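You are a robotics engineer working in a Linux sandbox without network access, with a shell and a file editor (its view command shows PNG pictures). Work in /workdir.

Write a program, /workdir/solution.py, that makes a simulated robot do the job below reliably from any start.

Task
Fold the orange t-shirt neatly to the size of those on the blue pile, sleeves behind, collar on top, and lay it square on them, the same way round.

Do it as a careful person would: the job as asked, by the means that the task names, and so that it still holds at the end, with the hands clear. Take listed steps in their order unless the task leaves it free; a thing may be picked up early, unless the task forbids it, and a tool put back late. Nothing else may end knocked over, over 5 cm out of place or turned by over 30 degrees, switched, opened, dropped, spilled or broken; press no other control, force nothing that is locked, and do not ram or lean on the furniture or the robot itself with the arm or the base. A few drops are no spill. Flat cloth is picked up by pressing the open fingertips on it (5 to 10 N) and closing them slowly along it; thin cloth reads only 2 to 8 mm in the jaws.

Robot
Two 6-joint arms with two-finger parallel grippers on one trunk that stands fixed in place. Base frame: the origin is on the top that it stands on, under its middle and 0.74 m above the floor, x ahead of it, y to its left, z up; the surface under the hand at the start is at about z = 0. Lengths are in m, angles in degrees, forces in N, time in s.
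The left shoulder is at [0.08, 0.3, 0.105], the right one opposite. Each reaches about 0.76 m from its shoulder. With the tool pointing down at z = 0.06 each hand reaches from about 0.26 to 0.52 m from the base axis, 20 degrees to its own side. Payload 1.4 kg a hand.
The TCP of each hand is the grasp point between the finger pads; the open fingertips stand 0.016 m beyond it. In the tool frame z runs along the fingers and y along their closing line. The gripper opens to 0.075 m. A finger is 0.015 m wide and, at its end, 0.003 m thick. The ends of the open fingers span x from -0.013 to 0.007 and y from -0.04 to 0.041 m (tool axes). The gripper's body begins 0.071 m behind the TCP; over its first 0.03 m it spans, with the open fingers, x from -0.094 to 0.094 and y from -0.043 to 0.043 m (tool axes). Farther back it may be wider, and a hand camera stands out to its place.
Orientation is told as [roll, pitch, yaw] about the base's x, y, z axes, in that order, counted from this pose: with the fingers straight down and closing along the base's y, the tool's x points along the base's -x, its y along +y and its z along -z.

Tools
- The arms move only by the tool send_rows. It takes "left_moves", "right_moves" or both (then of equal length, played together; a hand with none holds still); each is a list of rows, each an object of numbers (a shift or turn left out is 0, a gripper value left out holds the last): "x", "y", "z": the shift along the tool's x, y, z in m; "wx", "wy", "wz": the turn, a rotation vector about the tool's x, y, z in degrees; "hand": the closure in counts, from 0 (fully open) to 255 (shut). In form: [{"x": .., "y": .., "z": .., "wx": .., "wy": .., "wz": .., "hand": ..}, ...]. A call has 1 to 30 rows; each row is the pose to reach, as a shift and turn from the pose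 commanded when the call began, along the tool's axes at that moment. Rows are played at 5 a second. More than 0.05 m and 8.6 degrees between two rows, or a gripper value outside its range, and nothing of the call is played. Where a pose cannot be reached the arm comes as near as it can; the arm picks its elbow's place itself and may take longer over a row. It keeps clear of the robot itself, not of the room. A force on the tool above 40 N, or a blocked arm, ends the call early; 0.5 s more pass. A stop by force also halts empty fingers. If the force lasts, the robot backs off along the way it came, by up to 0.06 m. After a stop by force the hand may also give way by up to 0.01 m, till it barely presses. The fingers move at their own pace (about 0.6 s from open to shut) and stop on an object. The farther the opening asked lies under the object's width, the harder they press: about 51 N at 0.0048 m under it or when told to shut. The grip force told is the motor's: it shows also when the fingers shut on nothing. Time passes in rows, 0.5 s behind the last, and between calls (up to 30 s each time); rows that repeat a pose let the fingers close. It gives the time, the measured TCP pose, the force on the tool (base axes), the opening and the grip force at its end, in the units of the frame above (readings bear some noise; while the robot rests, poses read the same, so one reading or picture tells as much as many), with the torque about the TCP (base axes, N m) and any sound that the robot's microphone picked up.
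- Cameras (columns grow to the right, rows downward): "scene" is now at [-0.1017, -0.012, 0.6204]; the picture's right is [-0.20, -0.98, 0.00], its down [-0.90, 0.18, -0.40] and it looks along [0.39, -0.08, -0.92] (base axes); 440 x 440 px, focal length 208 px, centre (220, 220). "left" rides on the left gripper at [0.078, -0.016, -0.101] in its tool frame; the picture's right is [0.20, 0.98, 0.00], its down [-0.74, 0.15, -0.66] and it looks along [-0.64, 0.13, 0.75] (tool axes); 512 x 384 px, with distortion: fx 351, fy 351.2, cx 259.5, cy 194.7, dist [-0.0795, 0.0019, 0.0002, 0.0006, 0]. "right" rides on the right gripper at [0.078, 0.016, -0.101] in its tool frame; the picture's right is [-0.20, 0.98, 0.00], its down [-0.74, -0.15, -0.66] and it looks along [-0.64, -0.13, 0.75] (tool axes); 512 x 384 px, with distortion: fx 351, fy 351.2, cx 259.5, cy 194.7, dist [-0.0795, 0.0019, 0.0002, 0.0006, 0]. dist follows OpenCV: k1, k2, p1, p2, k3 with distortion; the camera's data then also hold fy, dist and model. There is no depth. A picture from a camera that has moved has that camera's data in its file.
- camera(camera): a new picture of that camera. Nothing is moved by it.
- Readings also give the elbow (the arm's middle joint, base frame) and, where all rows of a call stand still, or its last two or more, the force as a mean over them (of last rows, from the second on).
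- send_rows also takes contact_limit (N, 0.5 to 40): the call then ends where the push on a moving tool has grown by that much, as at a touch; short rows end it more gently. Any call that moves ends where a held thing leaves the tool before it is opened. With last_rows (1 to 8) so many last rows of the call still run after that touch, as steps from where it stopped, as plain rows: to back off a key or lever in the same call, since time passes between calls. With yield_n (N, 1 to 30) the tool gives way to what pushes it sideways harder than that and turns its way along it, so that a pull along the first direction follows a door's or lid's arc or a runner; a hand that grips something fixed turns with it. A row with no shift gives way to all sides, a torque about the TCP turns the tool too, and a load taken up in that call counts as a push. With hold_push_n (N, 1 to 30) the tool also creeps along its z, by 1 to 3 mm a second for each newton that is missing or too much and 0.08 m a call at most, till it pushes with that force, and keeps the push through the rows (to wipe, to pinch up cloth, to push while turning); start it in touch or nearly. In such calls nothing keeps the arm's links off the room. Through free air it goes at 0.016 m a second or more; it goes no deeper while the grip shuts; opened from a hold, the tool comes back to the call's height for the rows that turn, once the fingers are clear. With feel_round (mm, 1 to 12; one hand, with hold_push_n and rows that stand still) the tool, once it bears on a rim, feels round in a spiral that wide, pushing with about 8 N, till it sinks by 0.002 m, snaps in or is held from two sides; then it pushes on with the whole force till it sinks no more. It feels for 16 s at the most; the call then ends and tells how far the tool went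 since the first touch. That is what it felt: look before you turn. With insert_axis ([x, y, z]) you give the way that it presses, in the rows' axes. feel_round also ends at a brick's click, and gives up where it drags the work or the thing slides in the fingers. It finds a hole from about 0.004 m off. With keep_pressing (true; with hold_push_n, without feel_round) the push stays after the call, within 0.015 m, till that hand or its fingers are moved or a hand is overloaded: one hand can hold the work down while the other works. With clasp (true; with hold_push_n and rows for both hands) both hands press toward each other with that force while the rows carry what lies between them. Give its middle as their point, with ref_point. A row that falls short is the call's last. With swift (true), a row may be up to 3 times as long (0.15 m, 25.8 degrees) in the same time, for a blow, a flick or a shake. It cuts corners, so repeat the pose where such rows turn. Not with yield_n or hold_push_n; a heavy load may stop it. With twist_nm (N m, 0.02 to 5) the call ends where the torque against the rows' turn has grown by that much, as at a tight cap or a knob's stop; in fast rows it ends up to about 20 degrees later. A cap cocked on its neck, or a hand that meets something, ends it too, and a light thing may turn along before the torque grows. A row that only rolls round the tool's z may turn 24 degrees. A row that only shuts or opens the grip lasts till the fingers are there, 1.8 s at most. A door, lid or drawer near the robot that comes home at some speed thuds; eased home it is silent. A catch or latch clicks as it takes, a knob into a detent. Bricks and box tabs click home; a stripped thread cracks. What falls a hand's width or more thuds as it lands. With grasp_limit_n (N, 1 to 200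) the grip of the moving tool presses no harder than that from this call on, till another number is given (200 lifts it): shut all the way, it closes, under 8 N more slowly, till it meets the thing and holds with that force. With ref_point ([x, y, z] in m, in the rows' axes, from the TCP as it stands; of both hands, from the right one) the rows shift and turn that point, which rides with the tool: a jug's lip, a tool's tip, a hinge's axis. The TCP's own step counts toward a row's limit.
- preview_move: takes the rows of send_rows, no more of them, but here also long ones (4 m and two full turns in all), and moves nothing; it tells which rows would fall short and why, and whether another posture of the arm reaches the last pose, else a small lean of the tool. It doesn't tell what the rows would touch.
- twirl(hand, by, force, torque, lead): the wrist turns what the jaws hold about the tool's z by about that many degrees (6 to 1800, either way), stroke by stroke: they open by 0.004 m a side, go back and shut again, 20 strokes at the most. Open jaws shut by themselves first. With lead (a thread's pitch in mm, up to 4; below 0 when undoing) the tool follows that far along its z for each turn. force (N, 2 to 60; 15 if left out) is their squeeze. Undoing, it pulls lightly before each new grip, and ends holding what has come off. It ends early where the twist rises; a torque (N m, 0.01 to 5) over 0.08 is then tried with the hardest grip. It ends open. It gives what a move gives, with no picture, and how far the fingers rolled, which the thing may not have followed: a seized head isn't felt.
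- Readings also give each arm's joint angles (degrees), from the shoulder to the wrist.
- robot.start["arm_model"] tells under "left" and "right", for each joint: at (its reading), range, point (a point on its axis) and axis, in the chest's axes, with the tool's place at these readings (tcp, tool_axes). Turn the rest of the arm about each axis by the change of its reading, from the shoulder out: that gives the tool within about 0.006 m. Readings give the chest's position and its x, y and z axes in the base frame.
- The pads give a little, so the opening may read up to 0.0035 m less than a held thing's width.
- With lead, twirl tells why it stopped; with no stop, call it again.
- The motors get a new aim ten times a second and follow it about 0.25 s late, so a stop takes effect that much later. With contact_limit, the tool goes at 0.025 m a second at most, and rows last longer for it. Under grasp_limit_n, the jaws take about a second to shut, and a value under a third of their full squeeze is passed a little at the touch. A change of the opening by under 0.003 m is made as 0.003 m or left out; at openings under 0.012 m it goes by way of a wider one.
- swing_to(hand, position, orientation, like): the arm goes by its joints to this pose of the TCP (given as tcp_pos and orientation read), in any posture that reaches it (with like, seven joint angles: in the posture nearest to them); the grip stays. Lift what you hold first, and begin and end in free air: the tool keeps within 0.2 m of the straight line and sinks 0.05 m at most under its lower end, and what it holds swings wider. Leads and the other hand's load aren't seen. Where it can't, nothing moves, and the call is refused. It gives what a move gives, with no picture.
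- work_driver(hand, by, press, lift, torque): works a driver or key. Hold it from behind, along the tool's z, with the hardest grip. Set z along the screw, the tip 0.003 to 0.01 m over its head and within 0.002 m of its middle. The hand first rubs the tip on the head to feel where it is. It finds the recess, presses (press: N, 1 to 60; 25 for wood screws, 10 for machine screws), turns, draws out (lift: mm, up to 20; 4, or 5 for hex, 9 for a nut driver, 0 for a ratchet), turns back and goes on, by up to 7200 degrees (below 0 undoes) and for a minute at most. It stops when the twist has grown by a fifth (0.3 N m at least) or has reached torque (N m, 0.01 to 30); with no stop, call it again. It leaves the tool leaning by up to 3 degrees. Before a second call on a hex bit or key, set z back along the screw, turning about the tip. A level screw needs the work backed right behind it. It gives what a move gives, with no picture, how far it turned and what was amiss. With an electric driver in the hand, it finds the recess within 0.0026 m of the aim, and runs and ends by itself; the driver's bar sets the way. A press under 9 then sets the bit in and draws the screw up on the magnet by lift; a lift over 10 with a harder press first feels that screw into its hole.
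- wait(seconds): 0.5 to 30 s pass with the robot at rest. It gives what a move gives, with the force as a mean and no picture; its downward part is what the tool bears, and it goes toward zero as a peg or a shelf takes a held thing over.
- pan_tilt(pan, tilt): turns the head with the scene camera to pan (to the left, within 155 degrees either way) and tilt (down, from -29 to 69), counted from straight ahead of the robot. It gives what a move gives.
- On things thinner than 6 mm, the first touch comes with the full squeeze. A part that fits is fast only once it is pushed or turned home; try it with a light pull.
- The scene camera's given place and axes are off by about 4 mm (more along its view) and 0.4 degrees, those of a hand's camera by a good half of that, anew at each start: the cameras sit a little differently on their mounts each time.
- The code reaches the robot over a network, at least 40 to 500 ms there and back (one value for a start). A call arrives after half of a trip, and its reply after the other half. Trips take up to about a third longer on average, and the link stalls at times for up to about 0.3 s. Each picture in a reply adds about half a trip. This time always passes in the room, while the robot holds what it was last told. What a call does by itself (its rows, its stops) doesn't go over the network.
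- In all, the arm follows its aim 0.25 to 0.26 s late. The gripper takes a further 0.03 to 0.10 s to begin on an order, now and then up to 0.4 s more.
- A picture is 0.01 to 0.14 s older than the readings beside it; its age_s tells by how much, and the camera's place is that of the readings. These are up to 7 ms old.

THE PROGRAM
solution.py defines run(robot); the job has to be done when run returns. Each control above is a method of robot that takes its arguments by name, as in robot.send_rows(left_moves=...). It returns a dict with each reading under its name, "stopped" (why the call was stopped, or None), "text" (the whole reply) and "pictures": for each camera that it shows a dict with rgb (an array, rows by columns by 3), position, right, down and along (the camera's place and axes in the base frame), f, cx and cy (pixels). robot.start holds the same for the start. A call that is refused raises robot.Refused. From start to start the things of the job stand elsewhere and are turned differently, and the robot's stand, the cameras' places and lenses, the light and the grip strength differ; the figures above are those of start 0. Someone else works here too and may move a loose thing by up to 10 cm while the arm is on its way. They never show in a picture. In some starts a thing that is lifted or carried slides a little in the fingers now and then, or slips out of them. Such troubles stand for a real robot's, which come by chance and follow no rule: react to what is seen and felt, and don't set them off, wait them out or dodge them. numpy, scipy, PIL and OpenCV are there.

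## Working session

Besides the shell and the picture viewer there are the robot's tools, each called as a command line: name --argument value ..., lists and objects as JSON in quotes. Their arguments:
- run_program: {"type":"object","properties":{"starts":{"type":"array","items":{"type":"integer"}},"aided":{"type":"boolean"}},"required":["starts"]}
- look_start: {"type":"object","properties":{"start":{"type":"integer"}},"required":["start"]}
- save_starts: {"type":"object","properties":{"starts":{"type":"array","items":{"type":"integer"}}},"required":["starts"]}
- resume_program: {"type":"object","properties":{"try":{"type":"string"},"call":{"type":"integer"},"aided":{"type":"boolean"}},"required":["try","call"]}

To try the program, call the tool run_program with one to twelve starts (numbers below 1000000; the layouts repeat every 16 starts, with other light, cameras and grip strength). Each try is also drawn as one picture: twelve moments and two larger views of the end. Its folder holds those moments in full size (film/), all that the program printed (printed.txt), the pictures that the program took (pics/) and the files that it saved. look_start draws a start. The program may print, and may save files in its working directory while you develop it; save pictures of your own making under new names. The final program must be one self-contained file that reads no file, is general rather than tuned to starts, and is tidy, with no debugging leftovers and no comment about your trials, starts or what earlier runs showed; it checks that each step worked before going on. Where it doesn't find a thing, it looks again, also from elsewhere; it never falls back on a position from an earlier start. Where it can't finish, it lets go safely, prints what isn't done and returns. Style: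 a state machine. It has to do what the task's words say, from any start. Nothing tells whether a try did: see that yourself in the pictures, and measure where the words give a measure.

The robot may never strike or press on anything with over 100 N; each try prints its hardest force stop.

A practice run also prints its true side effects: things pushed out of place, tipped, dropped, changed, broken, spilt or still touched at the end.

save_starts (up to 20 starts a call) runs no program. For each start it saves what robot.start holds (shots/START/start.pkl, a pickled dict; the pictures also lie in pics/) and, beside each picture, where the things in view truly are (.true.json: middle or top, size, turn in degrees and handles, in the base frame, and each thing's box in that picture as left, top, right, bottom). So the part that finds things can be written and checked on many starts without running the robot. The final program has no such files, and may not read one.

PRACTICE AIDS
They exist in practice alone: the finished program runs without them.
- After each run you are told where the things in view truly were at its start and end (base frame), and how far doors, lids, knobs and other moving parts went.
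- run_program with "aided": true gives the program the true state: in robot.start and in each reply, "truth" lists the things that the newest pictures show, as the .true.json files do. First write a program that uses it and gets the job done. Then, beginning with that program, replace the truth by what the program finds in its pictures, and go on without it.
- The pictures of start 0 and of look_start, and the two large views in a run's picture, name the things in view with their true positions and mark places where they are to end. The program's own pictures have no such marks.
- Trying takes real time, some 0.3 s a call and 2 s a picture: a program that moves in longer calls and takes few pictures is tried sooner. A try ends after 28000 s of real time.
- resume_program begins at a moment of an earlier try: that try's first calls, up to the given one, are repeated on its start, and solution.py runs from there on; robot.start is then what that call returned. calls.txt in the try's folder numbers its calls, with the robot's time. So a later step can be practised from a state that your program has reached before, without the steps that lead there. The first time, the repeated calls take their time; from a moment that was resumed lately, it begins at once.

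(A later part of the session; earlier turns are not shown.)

View /tmp/a.png

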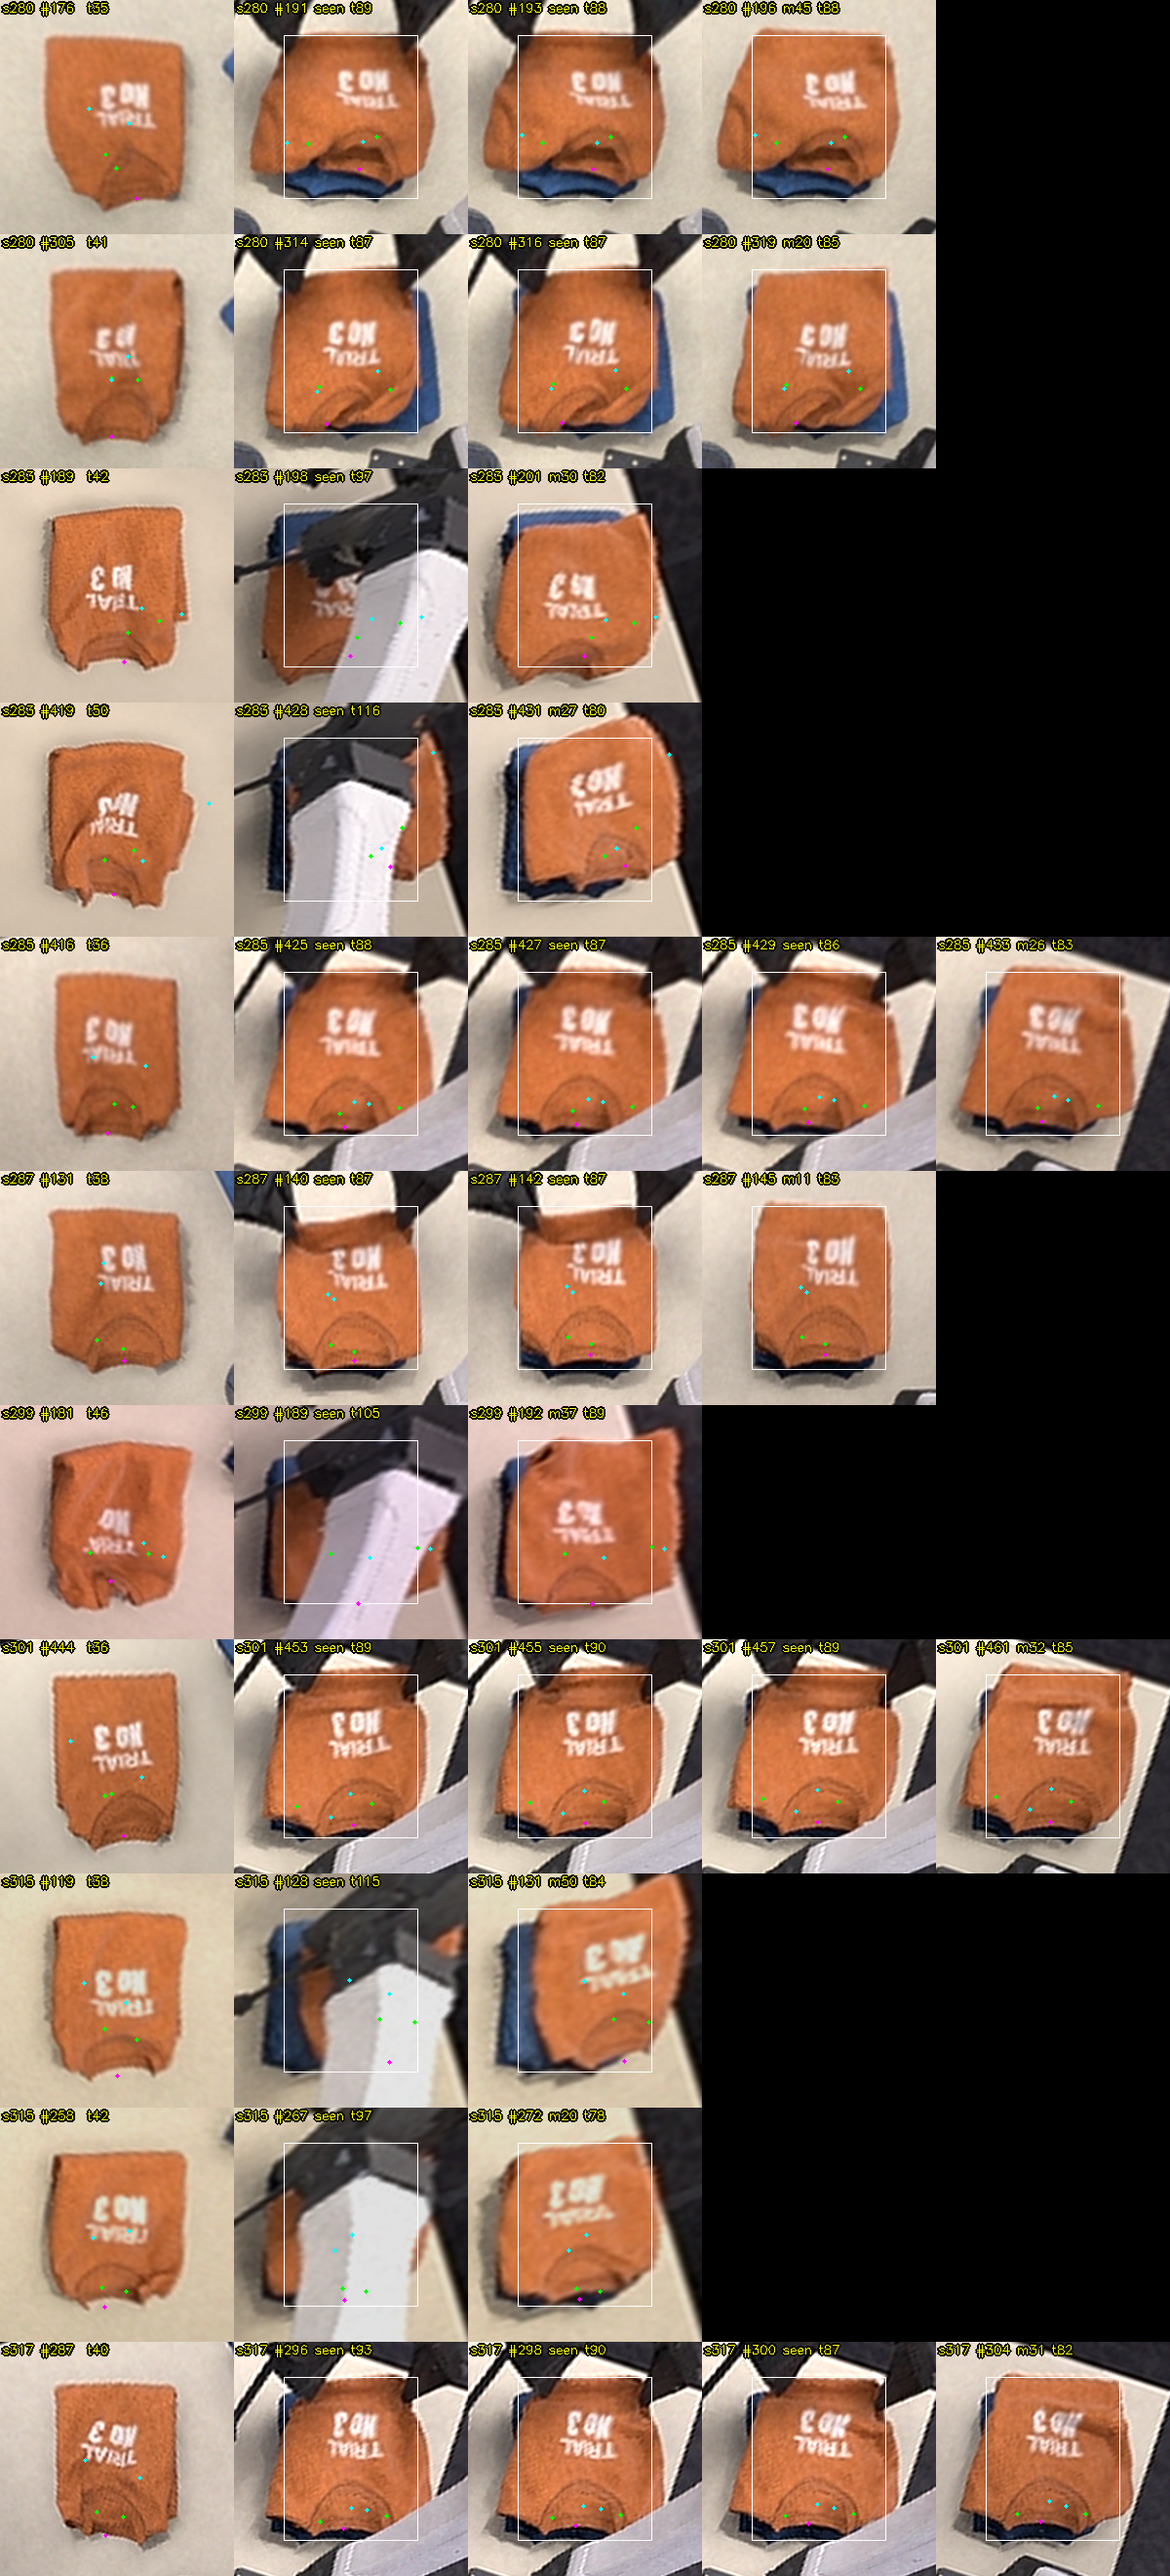

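```bash
cd /workdir; python3 dev/sheet.py 110 'fold_|second' 290 277 312 272 299
```

```text
(no output)
```

View /tmp/a.png

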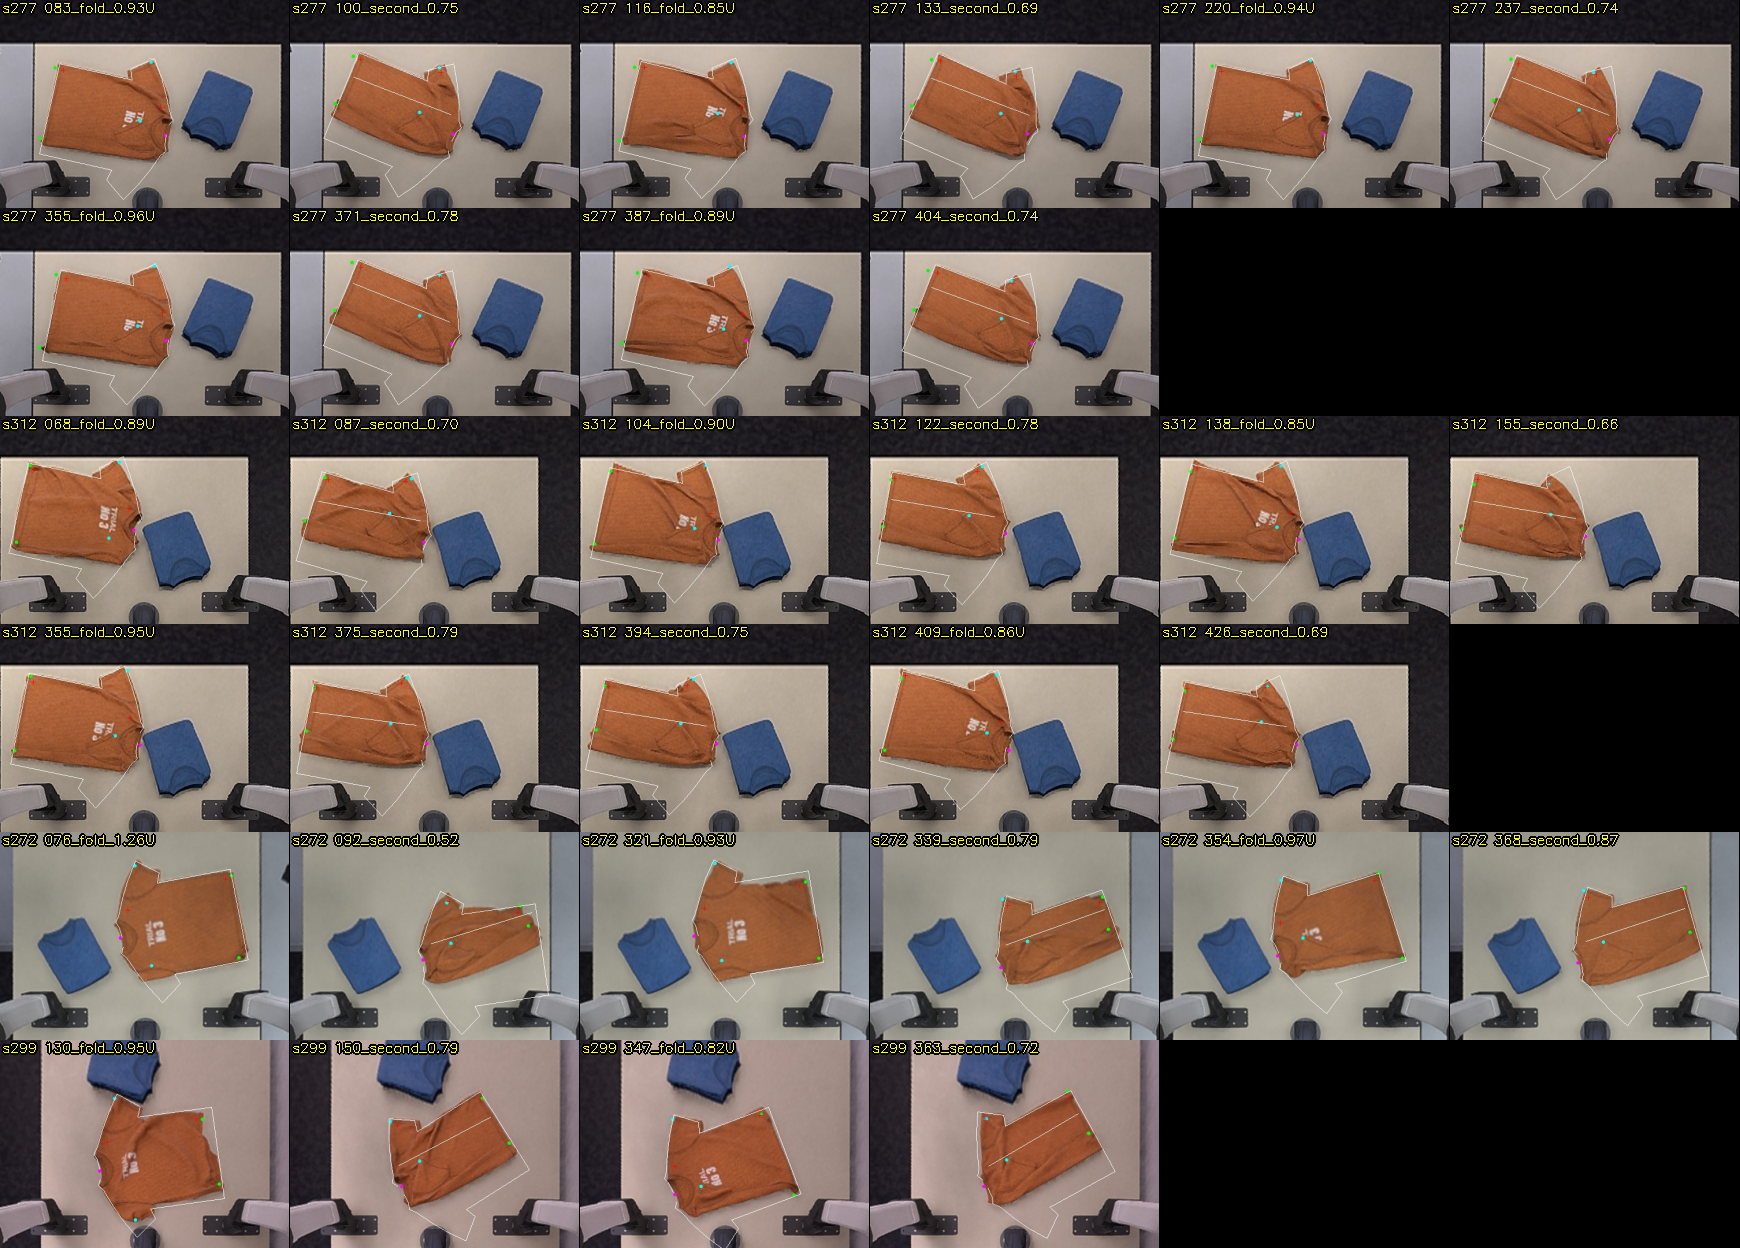

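```bash
cd /workdir; python3 - <<'E'
import glob,re
rows=[]
for d in sorted(glob.glob('/workdir/runs/*_start*')):
    run=int(d.split('/')[-1][:3])
    if run<96: continue
    try: L=open(d+'/log.txt').read().split('\n')
    except: continue
    cur=None
    for l in L:
        m=re.search(r'FOLD1 fit (\S+) edge \[\s*(\S+)\s+(\S+?)\s*\] sleeve (\S+) (\S+) hem (\S+) (\S+)',l)
        if m: cur=[d.split('/')[-1].replace('start','')]+[float(x) for x in m.groups()]+[[]]; rows.append(cur); continue
        if cur is None: continue
        if 'STATE assess' in l: cur=None; continue
        if ' STRIP' in l: cur[-1].append('S '+re.search(r'(\S+ x \S+)',l)[1].replace(' ',''))
        if ' PACKET' in l:
            mm=float(l.split('miss')[1].split()[0]) if 'miss' in l else 9
            if mm<0.15 or not any(x[0]=='P' for x in cur[-1]): cur[-1].append('P '+re.search(r'(\S+ x \S+ fill \S+)',l)[1].replace(' ','').replace('fill',' f')+(' m%.3f'%mm if mm<0.15 else ''))
        if ' COLLAR' in l and not any(x[0]=='C' for x in cur[-1]): cur[-1].append('C'+l.split()[-1])
        if 'STATE finish' in l: cur[-1].append('DONE')
rows.sort(key=lambda r:-r[5])
for r in rows:
    if r[5]>0.119 or not r[-1]: print(*r[:-1],'|',*r[-1])
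print(len(rows),sum(bool(r[-1]) for r in rows))
E
```

```text
110_312 0.66 0.071 0.086 -0.206 0.17 -0.161 0.422 |
108_228 0.6 0.077 0.097 -0.199 0.169 -0.159 0.426 |
108_224 0.49 0.165 0.158 -0.104 0.154 -0.026 0.432 |
110_277 0.74 0.071 0.077 -0.225 0.15 -0.154 0.421 |
110_312 0.69 0.068 0.09 -0.225 0.146 -0.159 0.426 |
110_277 0.69 0.067 0.087 -0.227 0.145 -0.159 0.421 |
110_277 0.74 0.068 0.078 -0.23 0.143 -0.153 0.421 |
110_312 0.75 0.072 0.094 -0.228 0.143 -0.159 0.423 |
106_216 0.83 0.103 0.099 -0.239 0.139 -0.15 0.423 |
098_85 0.82 0.087 0.088 -0.237 0.138 -0.162 0.428 | S 0.416x0.186 P 0.210x0.201 f0.99 C0.004 P 0.219x0.202 f0.96 m0.016 DONE
098_92 0.84 0.112 0.089 -0.235 0.138 -0.161 0.43 |
108_228 0.71 0.063 0.074 -0.231 0.138 -0.156 0.416 |
110_312 0.7 0.05 0.084 -0.237 0.137 -0.159 0.408 |
096_67 0.8 0.093 0.111 -0.233 0.136 -0.161 0.431 | S 0.415x0.195 P 0.209x0.203 f1.00 P 0.219x0.209 f0.98 m0.023 P 0.208x0.223 f0.96 m0.022
106_216 0.83 0.103 0.099 -0.24 0.135 -0.15 0.423 |
109_253 0.78 0.074 0.08 -0.235 0.135 -0.161 0.419 | S 0.421x0.169 P 0.230x0.178 f0.98 C0.018 P 0.232x0.214 f0.95 m0.035
110_277 0.75 0.08 0.089 -0.233 0.135 -0.16 0.426 |
110_277 0.78 0.08 0.082 -0.238 0.135 -0.161 0.419 |
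110_312 0.78 0.082 0.084 -0.238 0.133 -0.16 0.426 |
110_272 0.52 0.068 0.011 -0.237 0.131 -0.157 0.374 |
096_64 0.88 0.112 0.069 -0.239 0.13 -0.157 0.411 | S 0.419x0.184 P 0.211x0.185 f1.00
106_216 0.81 0.089 0.102 -0.235 0.13 -0.161 0.425 | S 0.418x0.193 P 0.210x0.189 f0.97 C0.003 P 0.206x0.222 f0.97 m0.023
108_225 0.84 0.088 0.101 -0.236 0.129 -0.159 0.432 | S 0.424x0.172 P 0.226x0.181 f0.98 C0.018 P 0.236x0.176 f0.98 m0.018 DONE
098_92 0.87 0.107 0.089 -0.236 0.128 -0.149 0.43 | S 0.416x0.191 S 0.409x0.198 S 0.405x0.200
098_87 0.86 0.111 0.103 -0.241 0.127 -0.163 0.422 |
110_312 0.79 0.069 0.09 -0.24 0.127 -0.163 0.428 |
108_228 0.88 0.072 0.079 -0.24 0.126 -0.159 0.422 | S 0.420x0.172 P 0.222x0.191 f0.98 C0.014 P 0.211x0.201 f0.98 m0.013 DONE
110_296 0.83 0.09 0.091 -0.242 0.126 -0.167 0.418 | S 0.424x0.173 S 0.424x0.173 S 0.423x0.173
106_209 0.79 0.072 0.089 -0.238 0.124 -0.157 0.43 | S 0.420x0.171 P 0.217x0.171 f0.99 C0.004 P 0.248x0.182 f0.97 m0.031
106_209 0.82 0.078 0.095 -0.235 0.123 -0.158 0.428 | S 0.425x0.171 P 0.212x0.176 f0.98 C0.018 P 0.240x0.176 f0.96 m0.025
108_232 0.78 0.084 0.099 -0.237 0.123 -0.164 0.425 | S 0.427x0.183 P 0.223x0.192 f0.99 C0.011 P 0.209x0.216 f0.95 m0.021
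110_280 0.84 0.079 0.087 -0.236 0.123 -0.16 0.422 | S 0.420x0.167 P 0.241x0.172 f0.97 C0.002 P 0.225x0.203 f0.95 m0.020 DONE
108_232 0.88 0.088 0.123 -0.241 0.122 -0.161 0.426 |
098_93 0.78 0.094 0.086 -0.249 0.121 -0.169 0.411 | S 0.422x0.160
109_264 0.8 0.083 0.096 -0.238 0.121 -0.162 0.424 | S 0.427x0.177 P 0.217x0.187 f0.99 C0.025 P 0.198x0.210 f0.96 m0.019
110_299 0.79 0.072 0.098 -0.239 0.121 -0.157 0.426 | S 0.407x0.180 P 0.234x0.175 f0.96 C0.020 P 0.241x0.228 f0.94 m0.037
096_79 0.88 0.1 0.105 -0.241 0.12 -0.161 0.426 | S 0.425x0.197 P 0.214x0.207 f0.98 P 0.223x0.210 f0.97 m0.011 DONE
098_89 0.82 0.094 0.099 -0.244 0.12 -0.162 0.429 | S 0.434x0.178 P 0.213x0.184 f0.99 C0.011 P 0.222x0.187 f0.95 m0.016 DONE
108_234 0.84 0.083 0.094 -0.245 0.12 -0.16 0.429 | S 0.430x0.176 P 0.216x0.193 f0.97 C0.020 P 0.219x0.202 f0.96 m0.015 DONE
109_243 0.82 0.077 0.088 -0.245 0.12 -0.165 0.425 | S 0.418x0.180 P 0.217x0.182 f1.00 C0.004 P 0.218x0.191 f0.97 m0.009 DONE
110_280 0.79 0.061 0.086 -0.24 0.12 -0.159 0.424 | S 0.422x0.166 P 0.228x0.182 f0.97 C0.009 P 0.201x0.236 f0.92 m0.045
110_299 0.72 0.082 0.072 -0.236 0.118 -0.161 0.419 |
098_93 0.82 0.11 0.083 -0.246 0.116 -0.165 0.406 |
109_240 0.7 0.096 0.054 -0.248 0.115 -0.142 0.407 |
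098_92 0.91 0.112 0.089 -0.24 0.114 -0.149 0.425 |
106_216 0.87 0.101 0.095 -0.252 0.114 -0.161 0.424 |
106_208 0.79 0.072 0.048 -0.246 0.112 -0.151 0.421 |
106_208 0.72 0.091 0.06 -0.24 0.111 -0.137 0.428 |
109_242 0.7 0.083 0.059 -0.249 0.109 -0.167 0.363 |
110_280 0.83 0.048 0.065 -0.244 0.109 -0.158 0.427 |
109_242 0.81 0.083 0.094 -0.246 0.107 -0.159 0.424 |
098_92 0.87 0.112 0.097 -0.242 0.106 -0.159 0.43 |
106_215 0.85 0.102 0.058 -0.247 0.106 -0.156 0.429 |
098_87 0.85 0.112 0.099 -0.234 0.105 -0.161 0.433 |
108_235 0.71 0.079 0.089 -0.241 0.103 -0.161 0.427 |
110_272 0.79 0.062 0.06 -0.244 0.101 -0.139 0.418 |
108_224 0.77 0.108 0.061 -0.222 0.093 -0.148 0.419 |
126 90
```

```bash
cd /workdir; grep -H "CARRY 0" runs/{096,098,106,108,109,110}_*/log.txt | awk -F'start' '{split($2,a,"/"); l=a[1]%16; if(l==8||l==13||l==11) print "L" l, $0}' | cut -c1-150 | sort; ls -t dev/exp*.py | head -3; cat $(ls -t dev/exp*.py | head -1); cat dev/dbg.py; ls runs | tail -75 | tr '\n' ' '
```

```text
L11 runs/106_start219/log.txt:#113 t218 CARRY 0 [ 0.286 -0.043] 121.0 z [0.15  0.11  0.172] cost 1.5 (carry 1.5, as is 1.5) tilts [21, 13] tries 0
L11 runs/106_start219/log.txt:#334 t666 CARRY 0 [ 0.329 -0.081] 106.0 z [0.15  0.11  0.172] cost 0.8 (carry 0.8, as is 0.8) tilts [9, 31] tries 0
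L11 runs/108_start235/log.txt:#208 t349 CARRY 0 [ 0.339 -0.124] 102.0 z [0.1   0.22  0.005 0.15 ] cost 0.8 (carry 0.8, as is 0.8) tilts [8, 35] tries 
L11 runs/108_start235/log.txt:#442 t747 CARRY 0 [ 0.337 -0.146] 107.0 z [0.1   0.22  0.005 0.15 ] cost 0.8 (carry 0.8, as is 0.8) tilts [16, 9] tries 
L11 runs/109_start251/log.txt:#148 t278 CARRY 0 [ 0.371 -0.133] 108.0 z [0.1   0.22  0.005 0.15 ] cost 0.7 (carry 0.7, as is 0.7) tilts [8, 35] tries 
L11 runs/109_start251/log.txt:#469 t822 CARRY 0 [ 0.282 -0.084] 124.0 z [0.1   0.22  0.005 0.15 ] cost 2.0 (carry 2.0, as is 2.0) tilts [26, 13] tries
L11 runs/109_start267/log.txt:#345 t612 CARRY 0 [ 0.356 -0.129] 104.0 z [0.1   0.22  0.005 0.15 ] cost 0.7 (carry 0.7, as is 0.7) tilts [8, 35] tries 
L11 runs/109_start267/log.txt:#357 t630 CARRY 0 [ 0.349 -0.117] 100.0 z [0.1   0.22  0.005 0.15 ] cost 0.8 (carry 0.8, as is 0.8) tilts [8, 35] tries 
L11 runs/110_start283/log.txt:#189 t331 CARRY 0 [ 0.286 -0.087] 119.0 z [0.1   0.22  0.005 0.15 ] cost 1.7 (carry 1.7, as is 1.7) tilts [26, 13] tries
L11 runs/110_start283/log.txt:#409 t733 CARRY 0 [ 0.298 -0.128] 102.0 z [0.1   0.22  0.005 0.15 ] cost 2.5 (carry 2.5, as is 2.5) tilts [13, 12] tries
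L11 runs/110_start283/log.txt:#419 t758 CARRY 0 [ 0.304 -0.134] 104.0 z [0.1   0.22  0.005 0.15 ] cost 2.5 (carry 2.5, as is 2.5) tilts [12, 38] tries
L11 runs/110_start299/log.txt:#181 t354 CARRY 0 [ 0.355 -0.129] 107.0 z [0.1   0.22  0.005 0.15 ] cost 0.8 (carry 0.8, as is 0.8) tilts [8, 35] tries 
L11 runs/110_start315/log.txt:#119 t210 CARRY 0 [ 0.288 -0.064] 113.0 z [0.1   0.22  0.005 0.15 ] cost 1.5 (carry 1.5, as is 1.5) tilts [20, 9] tries 
L11 runs/110_start315/log.txt:#258 t450 CARRY 0 [ 0.344 -0.131] 96.0 z [0.1   0.22  0.005 0.15 ] cost 0.7 (carry 0.7, as is 0.7) tilts [11, 40] tries 
L13 runs/106_start221/log.txt:#259 t540 CARRY 0 [0.196 0.071] -47.0 z [0.17  0.08  0.172] cost 3.2 (carry 3.2, as is 3.2) tilts [25, 17] tries 0
L13 runs/108_start237/log.txt:#210 t424 CARRY 0 [0.231 0.066] -43.0 z [0.245 0.19  0.005 0.02 ] cost 5.2 (carry 5.2, as is 4.9) tilts [9, 40] tries 1
L13 runs/108_start237/log.txt:#352 t713 CARRY 0 [0.247 0.063] -30.0 z [0.245 0.19  0.005 0.02 ] cost 4.9 (carry 4.9, as is 4.6) tilts [7, 40] tries 1
L13 runs/109_start253/log.txt:#169 t299 CARRY 0 [0.238 0.02 ] -17.0 z [0.245 0.22  0.005 0.02 ] cost 4.4 (carry 4.4, as is 4.4) tilts [40, 9] tries 0
L13 runs/109_start253/log.txt:#400 t706 CARRY 0 [0.241 0.024] -0.0 z [0.245 0.22  0.005 0.02 ] cost 4.3 (carry 4.3, as is 4.3) tilts [40, 13] tries 0
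L13 runs/109_start269/log.txt:#196 t407 CARRY 0 [0.286 0.05 ] -37.0 z [0.245 0.22  0.005 0.02 ] cost 4.7 (carry 4.7, as is 4.7) tilts [35, 8] tries 0
L13 runs/110_start285/log.txt:#416 t716 CARRY 0 [0.241 0.023] -17.0 z [0.245 0.22  0.005 0.02 ] cost 4.4 (carry 4.4, as is 4.4) tilts [40, 13] tries 0
L13 runs/110_start301/log.txt:#444 t789 CARRY 0 [0.239 0.007] -19.0 z [0.245 0.22  0.005 0.02 ] cost 4.4 (carry 4.4, as is 4.4) tilts [40, 13] tries 0
L13 runs/110_start317/log.txt:#287 t613 CARRY 0 [0.239 0.018] -19.0 z [0.245 0.22  0.005 0.02 ] cost 4.4 (carry 4.4, as is 4.4) tilts [40, 13] tries 0
L8 runs/106_start216/log.txt:#409 t745 CARRY 0 [0.312 0.174] -38.0 z [0.245 0.02  0.17 ] cost 3.8 (carry 3.8, as is 3.5) tilts [40, 11] tries 1
L8 runs/108_start232/log.txt:#183 t340 CARRY 0 [0.29  0.147] -5.0 z [0.245 0.19  0.005 0.02 ] cost 4.5 (carry 4.5, as is 4.2) tilts [35, 9] tries 1
L8 runs/108_start232/log.txt:#339 t633 CARRY 0 [0.335 0.172] -35.0 z [0.245 0.19  0.005 0.02 ] cost 5.0 (carry 5.0, as is 4.7) tilts [35, 8] tries 1
L8 runs/109_start264/log.txt:#149 t262 CARRY 0 [0.303 0.166] -32.0 z [0.245 0.19  0.005 0.02 ] cost 4.9 (carry 4.9, as is 4.6) tilts [40, 8] tries 1
L8 runs/109_start264/log.txt:#323 t587 CARRY 0 [0.288 0.164] -22.0 z [0.245 0.19  0.005 0.02 ] cost 4.7 (carry 4.7, as is 4.5) tilts [40, 8] tries 1
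L8 runs/110_start280/log.txt:#176 t374 CARRY 0 [0.294 0.177] -24.0 z [0.245 0.16  0.005 0.02 ] cost 5.0 (carry 5.0, as is 4.5) tilts [40, 8] tries 3
L8 runs/110_start280/log.txt:#305 t704 CARRY 0 [0.288 0.153] -22.0 z [0.245 0.175 0.005 0.02 ] cost 4.8 (carry 4.8, as is 4.4) tilts [40, 9] tries 2
dev/exp32.py
dev/exp31.py
dev/exp30.py
LEANS=np.radians(np.stack(np.meshgrid(np.arange(-140,-19,5),np.arange(-60,61,5),[0]),-1).reshape(-1,3))
def leaning(T,s,tip,inward):
    tips=np.broadcast_to(tip,LEANS.shape); F=wrist_frame(s,tips,LEANS)
    lean=np.arctan2(F[:,:2,2]@inward,-F[:,2,2])
    ok=T.usable(s,tips,F)&(lean>np.radians(15))
    cost=np.where(ok,np.arccos(-F[:,2,2])+2*np.maximum(0,np.radians(25)-lean),np.inf)
    return cost.min(),F[cost.argmin()]
def run(robot):
    robot,H=resync(robot,pile=(0.398,0.166,112))
    try:
        p=H.table.pile; goal=A([0.56,0.07]); turn=np.radians(53); H.table.pile=None
        best=None
        for k in range(4):
            ts=np.linspace(0,1,5); P={}; tot=0
            for s,g in zip(SIDES,(1,-1)):
                half=(p.length if k%2==0 else p.width)/2; P[s]=[]
                for t in ts:
                    n=g*direction(heading(p.axis)+k*np.pi/2+turn*t); c=p.centre+(goal-p.centre)*t
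                    co,F=leaning(H.table,s,at(c+n*half,0.012),-n); tot+=co; P[s].append((c+n*half,n,F))
            robot.note(k,tot)
            if best is None or tot<best[0]: best=(tot,P)
        P=best[1]; z=0.012
        H.follow({s:[(at(P[s][0][0]+P[s][0][1]*0.045,0.12),P[s][0][2],0.)] for s in SIDES},step=0.1,swift=True)
        H.follow({s:[(at(P[s][0][0]+P[s][0][1]*d,zz),None,None) for d,zz in ((0.04,0.03),(0.035,z),(0.01,z),(-0.012,z),(-0.012,z))] for s in SIDES})
        robot.note({s:((H.measured(s)[0]-H.tip(s)).round(4).tolist(),H.reading[s+'_ft_force']) for s in SIDES})
        robot.camera(camera='left');robot.camera(camera='right')
        H.follow({s:[(at(q-n*0.012,z),F,None) for q,n,F in P[s][1:]] for s in SIDES},step=0.025)
        robot.note({s:((H.measured(s)[0]-H.tip(s)).round(4).tolist(),H.reading[s+'_ft_force']) for s in SIDES})
        robot.camera(camera='scene')
        H.follow({s:[(at(P[s][-1][0]+P[s][-1][1]*d,zz),None,None) for d,zz in ((0.035,z),(0.05,0.13))] for s in SIDES})
        park(H); look(H)
    except Exception as e:
        robot.note('EXC',traceback.format_exc()); print('EXC',e)
import sys,os,time,pickle,warnings,traceback,json
warnings.simplefilter('ignore')
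START=int(''.join(ch for ch in os.getcwd().split('start')[-1].split('_')[0] if ch.isdigit()) or 0) if 'start' in os.getcwd() else -1
class Spy:
    def __init__(s,r): s.r=r; s.start=r.start; s.n=0; s.log=open('log.txt','w'); s.truth=r.start.get('truth'); s.t0=time.time(); s.clock=0
    def note(s,*a): print('#%d t%.0f'%(s.n,s.clock),*a,file=s.log,flush=True)
    def __getattr__(s,name):
        def f(**k):
            s.n+=1
            try: r=getattr(s.r,name)(**k)
            except Exception as e:
                print(s.n,name,'REFUSED',e,file=s.log,flush=True); raise
            s.clock=r.get('clock',s.clock)
            if r.get('truth') is not None: s.truth=r['truth']
            msg=''
            if 'left_tcp_pos' in r:
                for h in ('left','right'):
                    if h+'_moves' in k or k.get('hand')==h: msg+=' %s %s F%s w%.4f g%.0f'%(h[0].upper(),r[h+'_tcp_pos'],r[h+'_ft_force'],r[h+'_gripper_width'],r[h+'_grip_force'])
                if name=='send_rows': msg+=' n=%d'%len(k.get('left_moves') or k.get('right_moves'))
            if r.get('stopped'): msg+=' STOP '+str(r['stopped'])
            if name=='send_rows':
                extra=[l for l in r['text'].split('\n') if not l.startswith(('left_','right_','chest','clock','head pan','left joints allow','right joints allow'))]
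                if extra: msg+=' | '+' | '.join(extra)
            if name=='camera':
                pickle.dump({'pic':r['pictures'][k['camera']],'truth':r.get('truth'),'read':{a:b for a,b in r.items() if a.startswith(('left_','right_'))}},open('cam%03d.pkl'%s.n,'wb'))
                msg+=' '+k['camera']
                for t in r.get('truth') or []:
                    if 'orange' in t['name']: msg+=' oc %s neck %s open %s top %s'%(t.get('own_corners'),t.get('neck'),t.get('lies_open'),t.get('top_z'))
            print('  %d %s t%.1f w%.0f%s'%(s.n,name,s.clock,time.time()-s.t0,msg),file=s.log,flush=True)
            return r
        return f
    def tee(s):
        t=[x for x in s.truth or [] if 'orange' in x['name']]
        return t[0] if t else None
def save_top(spy,view,tag,pts=(),lines=(),truth=True):
    im=np.ascontiguousarray(view[...,::-1]).copy()
    t=spy.tee() if truth else None
    if t and 'own_corners' in t:
        for p,c,l in zip(t['own_corners']+[t['neck']],[(0,255,0)]*2+[(255,255,0)]*2+[(255,0,255)],'01234'):
            cv2.circle(im,tuple(int(v) for v in to_cell(np.array(p[:2]))),3,c,-1)
    for p in pts: cv2.drawMarker(im,tuple(int(v) for v in to_cell(np.array(p[:2]))),(0,0,255),cv2.MARKER_CROSS,9,1)
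    for l in lines: cv2.polylines(im,[to_cell(np.array(l)[:,:2]).round().astype(np.int32)],False,(255,255,255),1)
    cv2.imwrite('t%03d_%s.jpg'%(spy.n,tag),im[50:410,50:550],[cv2.IMWRITE_JPEG_QUALITY,92])
def true_pose(robot):
    t=robot.tee()
    if not t or 'corners' not in t: return
    c=np.array(t['corners'])[:,:2]; n=np.array(t['neck'])[:2]; m=c.mean(0)
    e=[c[1]-c[0]+c[2]-c[3],c[2]-c[1]+c[3]-c[0]]; e=max(e+[-e[0],-e[1]],key=lambda v:unit(v)@(m-n)); w=abs((c[2]-c[0])@left_of(unit(e)))
    b=max([x for x in robot.start['truth']+robot.truth if 'blue' in x['name']][::-1],key=lambda x:x['centre'][2]>0.02); ax=direction(np.radians(b['yaw']+90)); ax*=np.sign(ax@e); P=Oblong(b['centre'][:2],ax,0.229,0.189)
    robot.note('TRUE mid',P.own(m).round(3),'turn %.0f'%np.degrees(nearest_turn(heading(e)-heading(ax),0)),'size %.3f x %.3f'%(np.linalg.norm(e)/2,w),'neck',P.own(n).round(3),'top',t['top_z'],'pile',b['centre'][:2],b['yaw'])
096_start72 096_start73 096_start74 096_start75 096_start77 096_start79 097_start33 098_start80 098_start81 098_start84 098_start85 098_start87 098_start88 098_start89 098_start90 098_start91 098_start92 098_start93 098_start94 099_start94 100_start94 101_start94 102_start94 103_start94 104_start94 105_start94 106_start208 106_start209 106_start211 106_start212 106_start214 106_start215 106_start216 106_start219 106_start220 106_start221 106_start222 106_start223 107_start220 108_start224 108_start225 108_start228 108_start230 108_start231 108_start232 108_start234 108_start235 108_start236 108_start237 108_start238 108_start239 109_start240 109_start242 109_start243 109_start245 109_start248 109_start249 109_start251 109_start253 109_start255 109_start264 109_start267 109_start269 110_start272 110_start277 110_start280 110_start283 110_start285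 110_start287 110_start296 110_start299 110_start301 110_start312 110_start315 110_start317 
```

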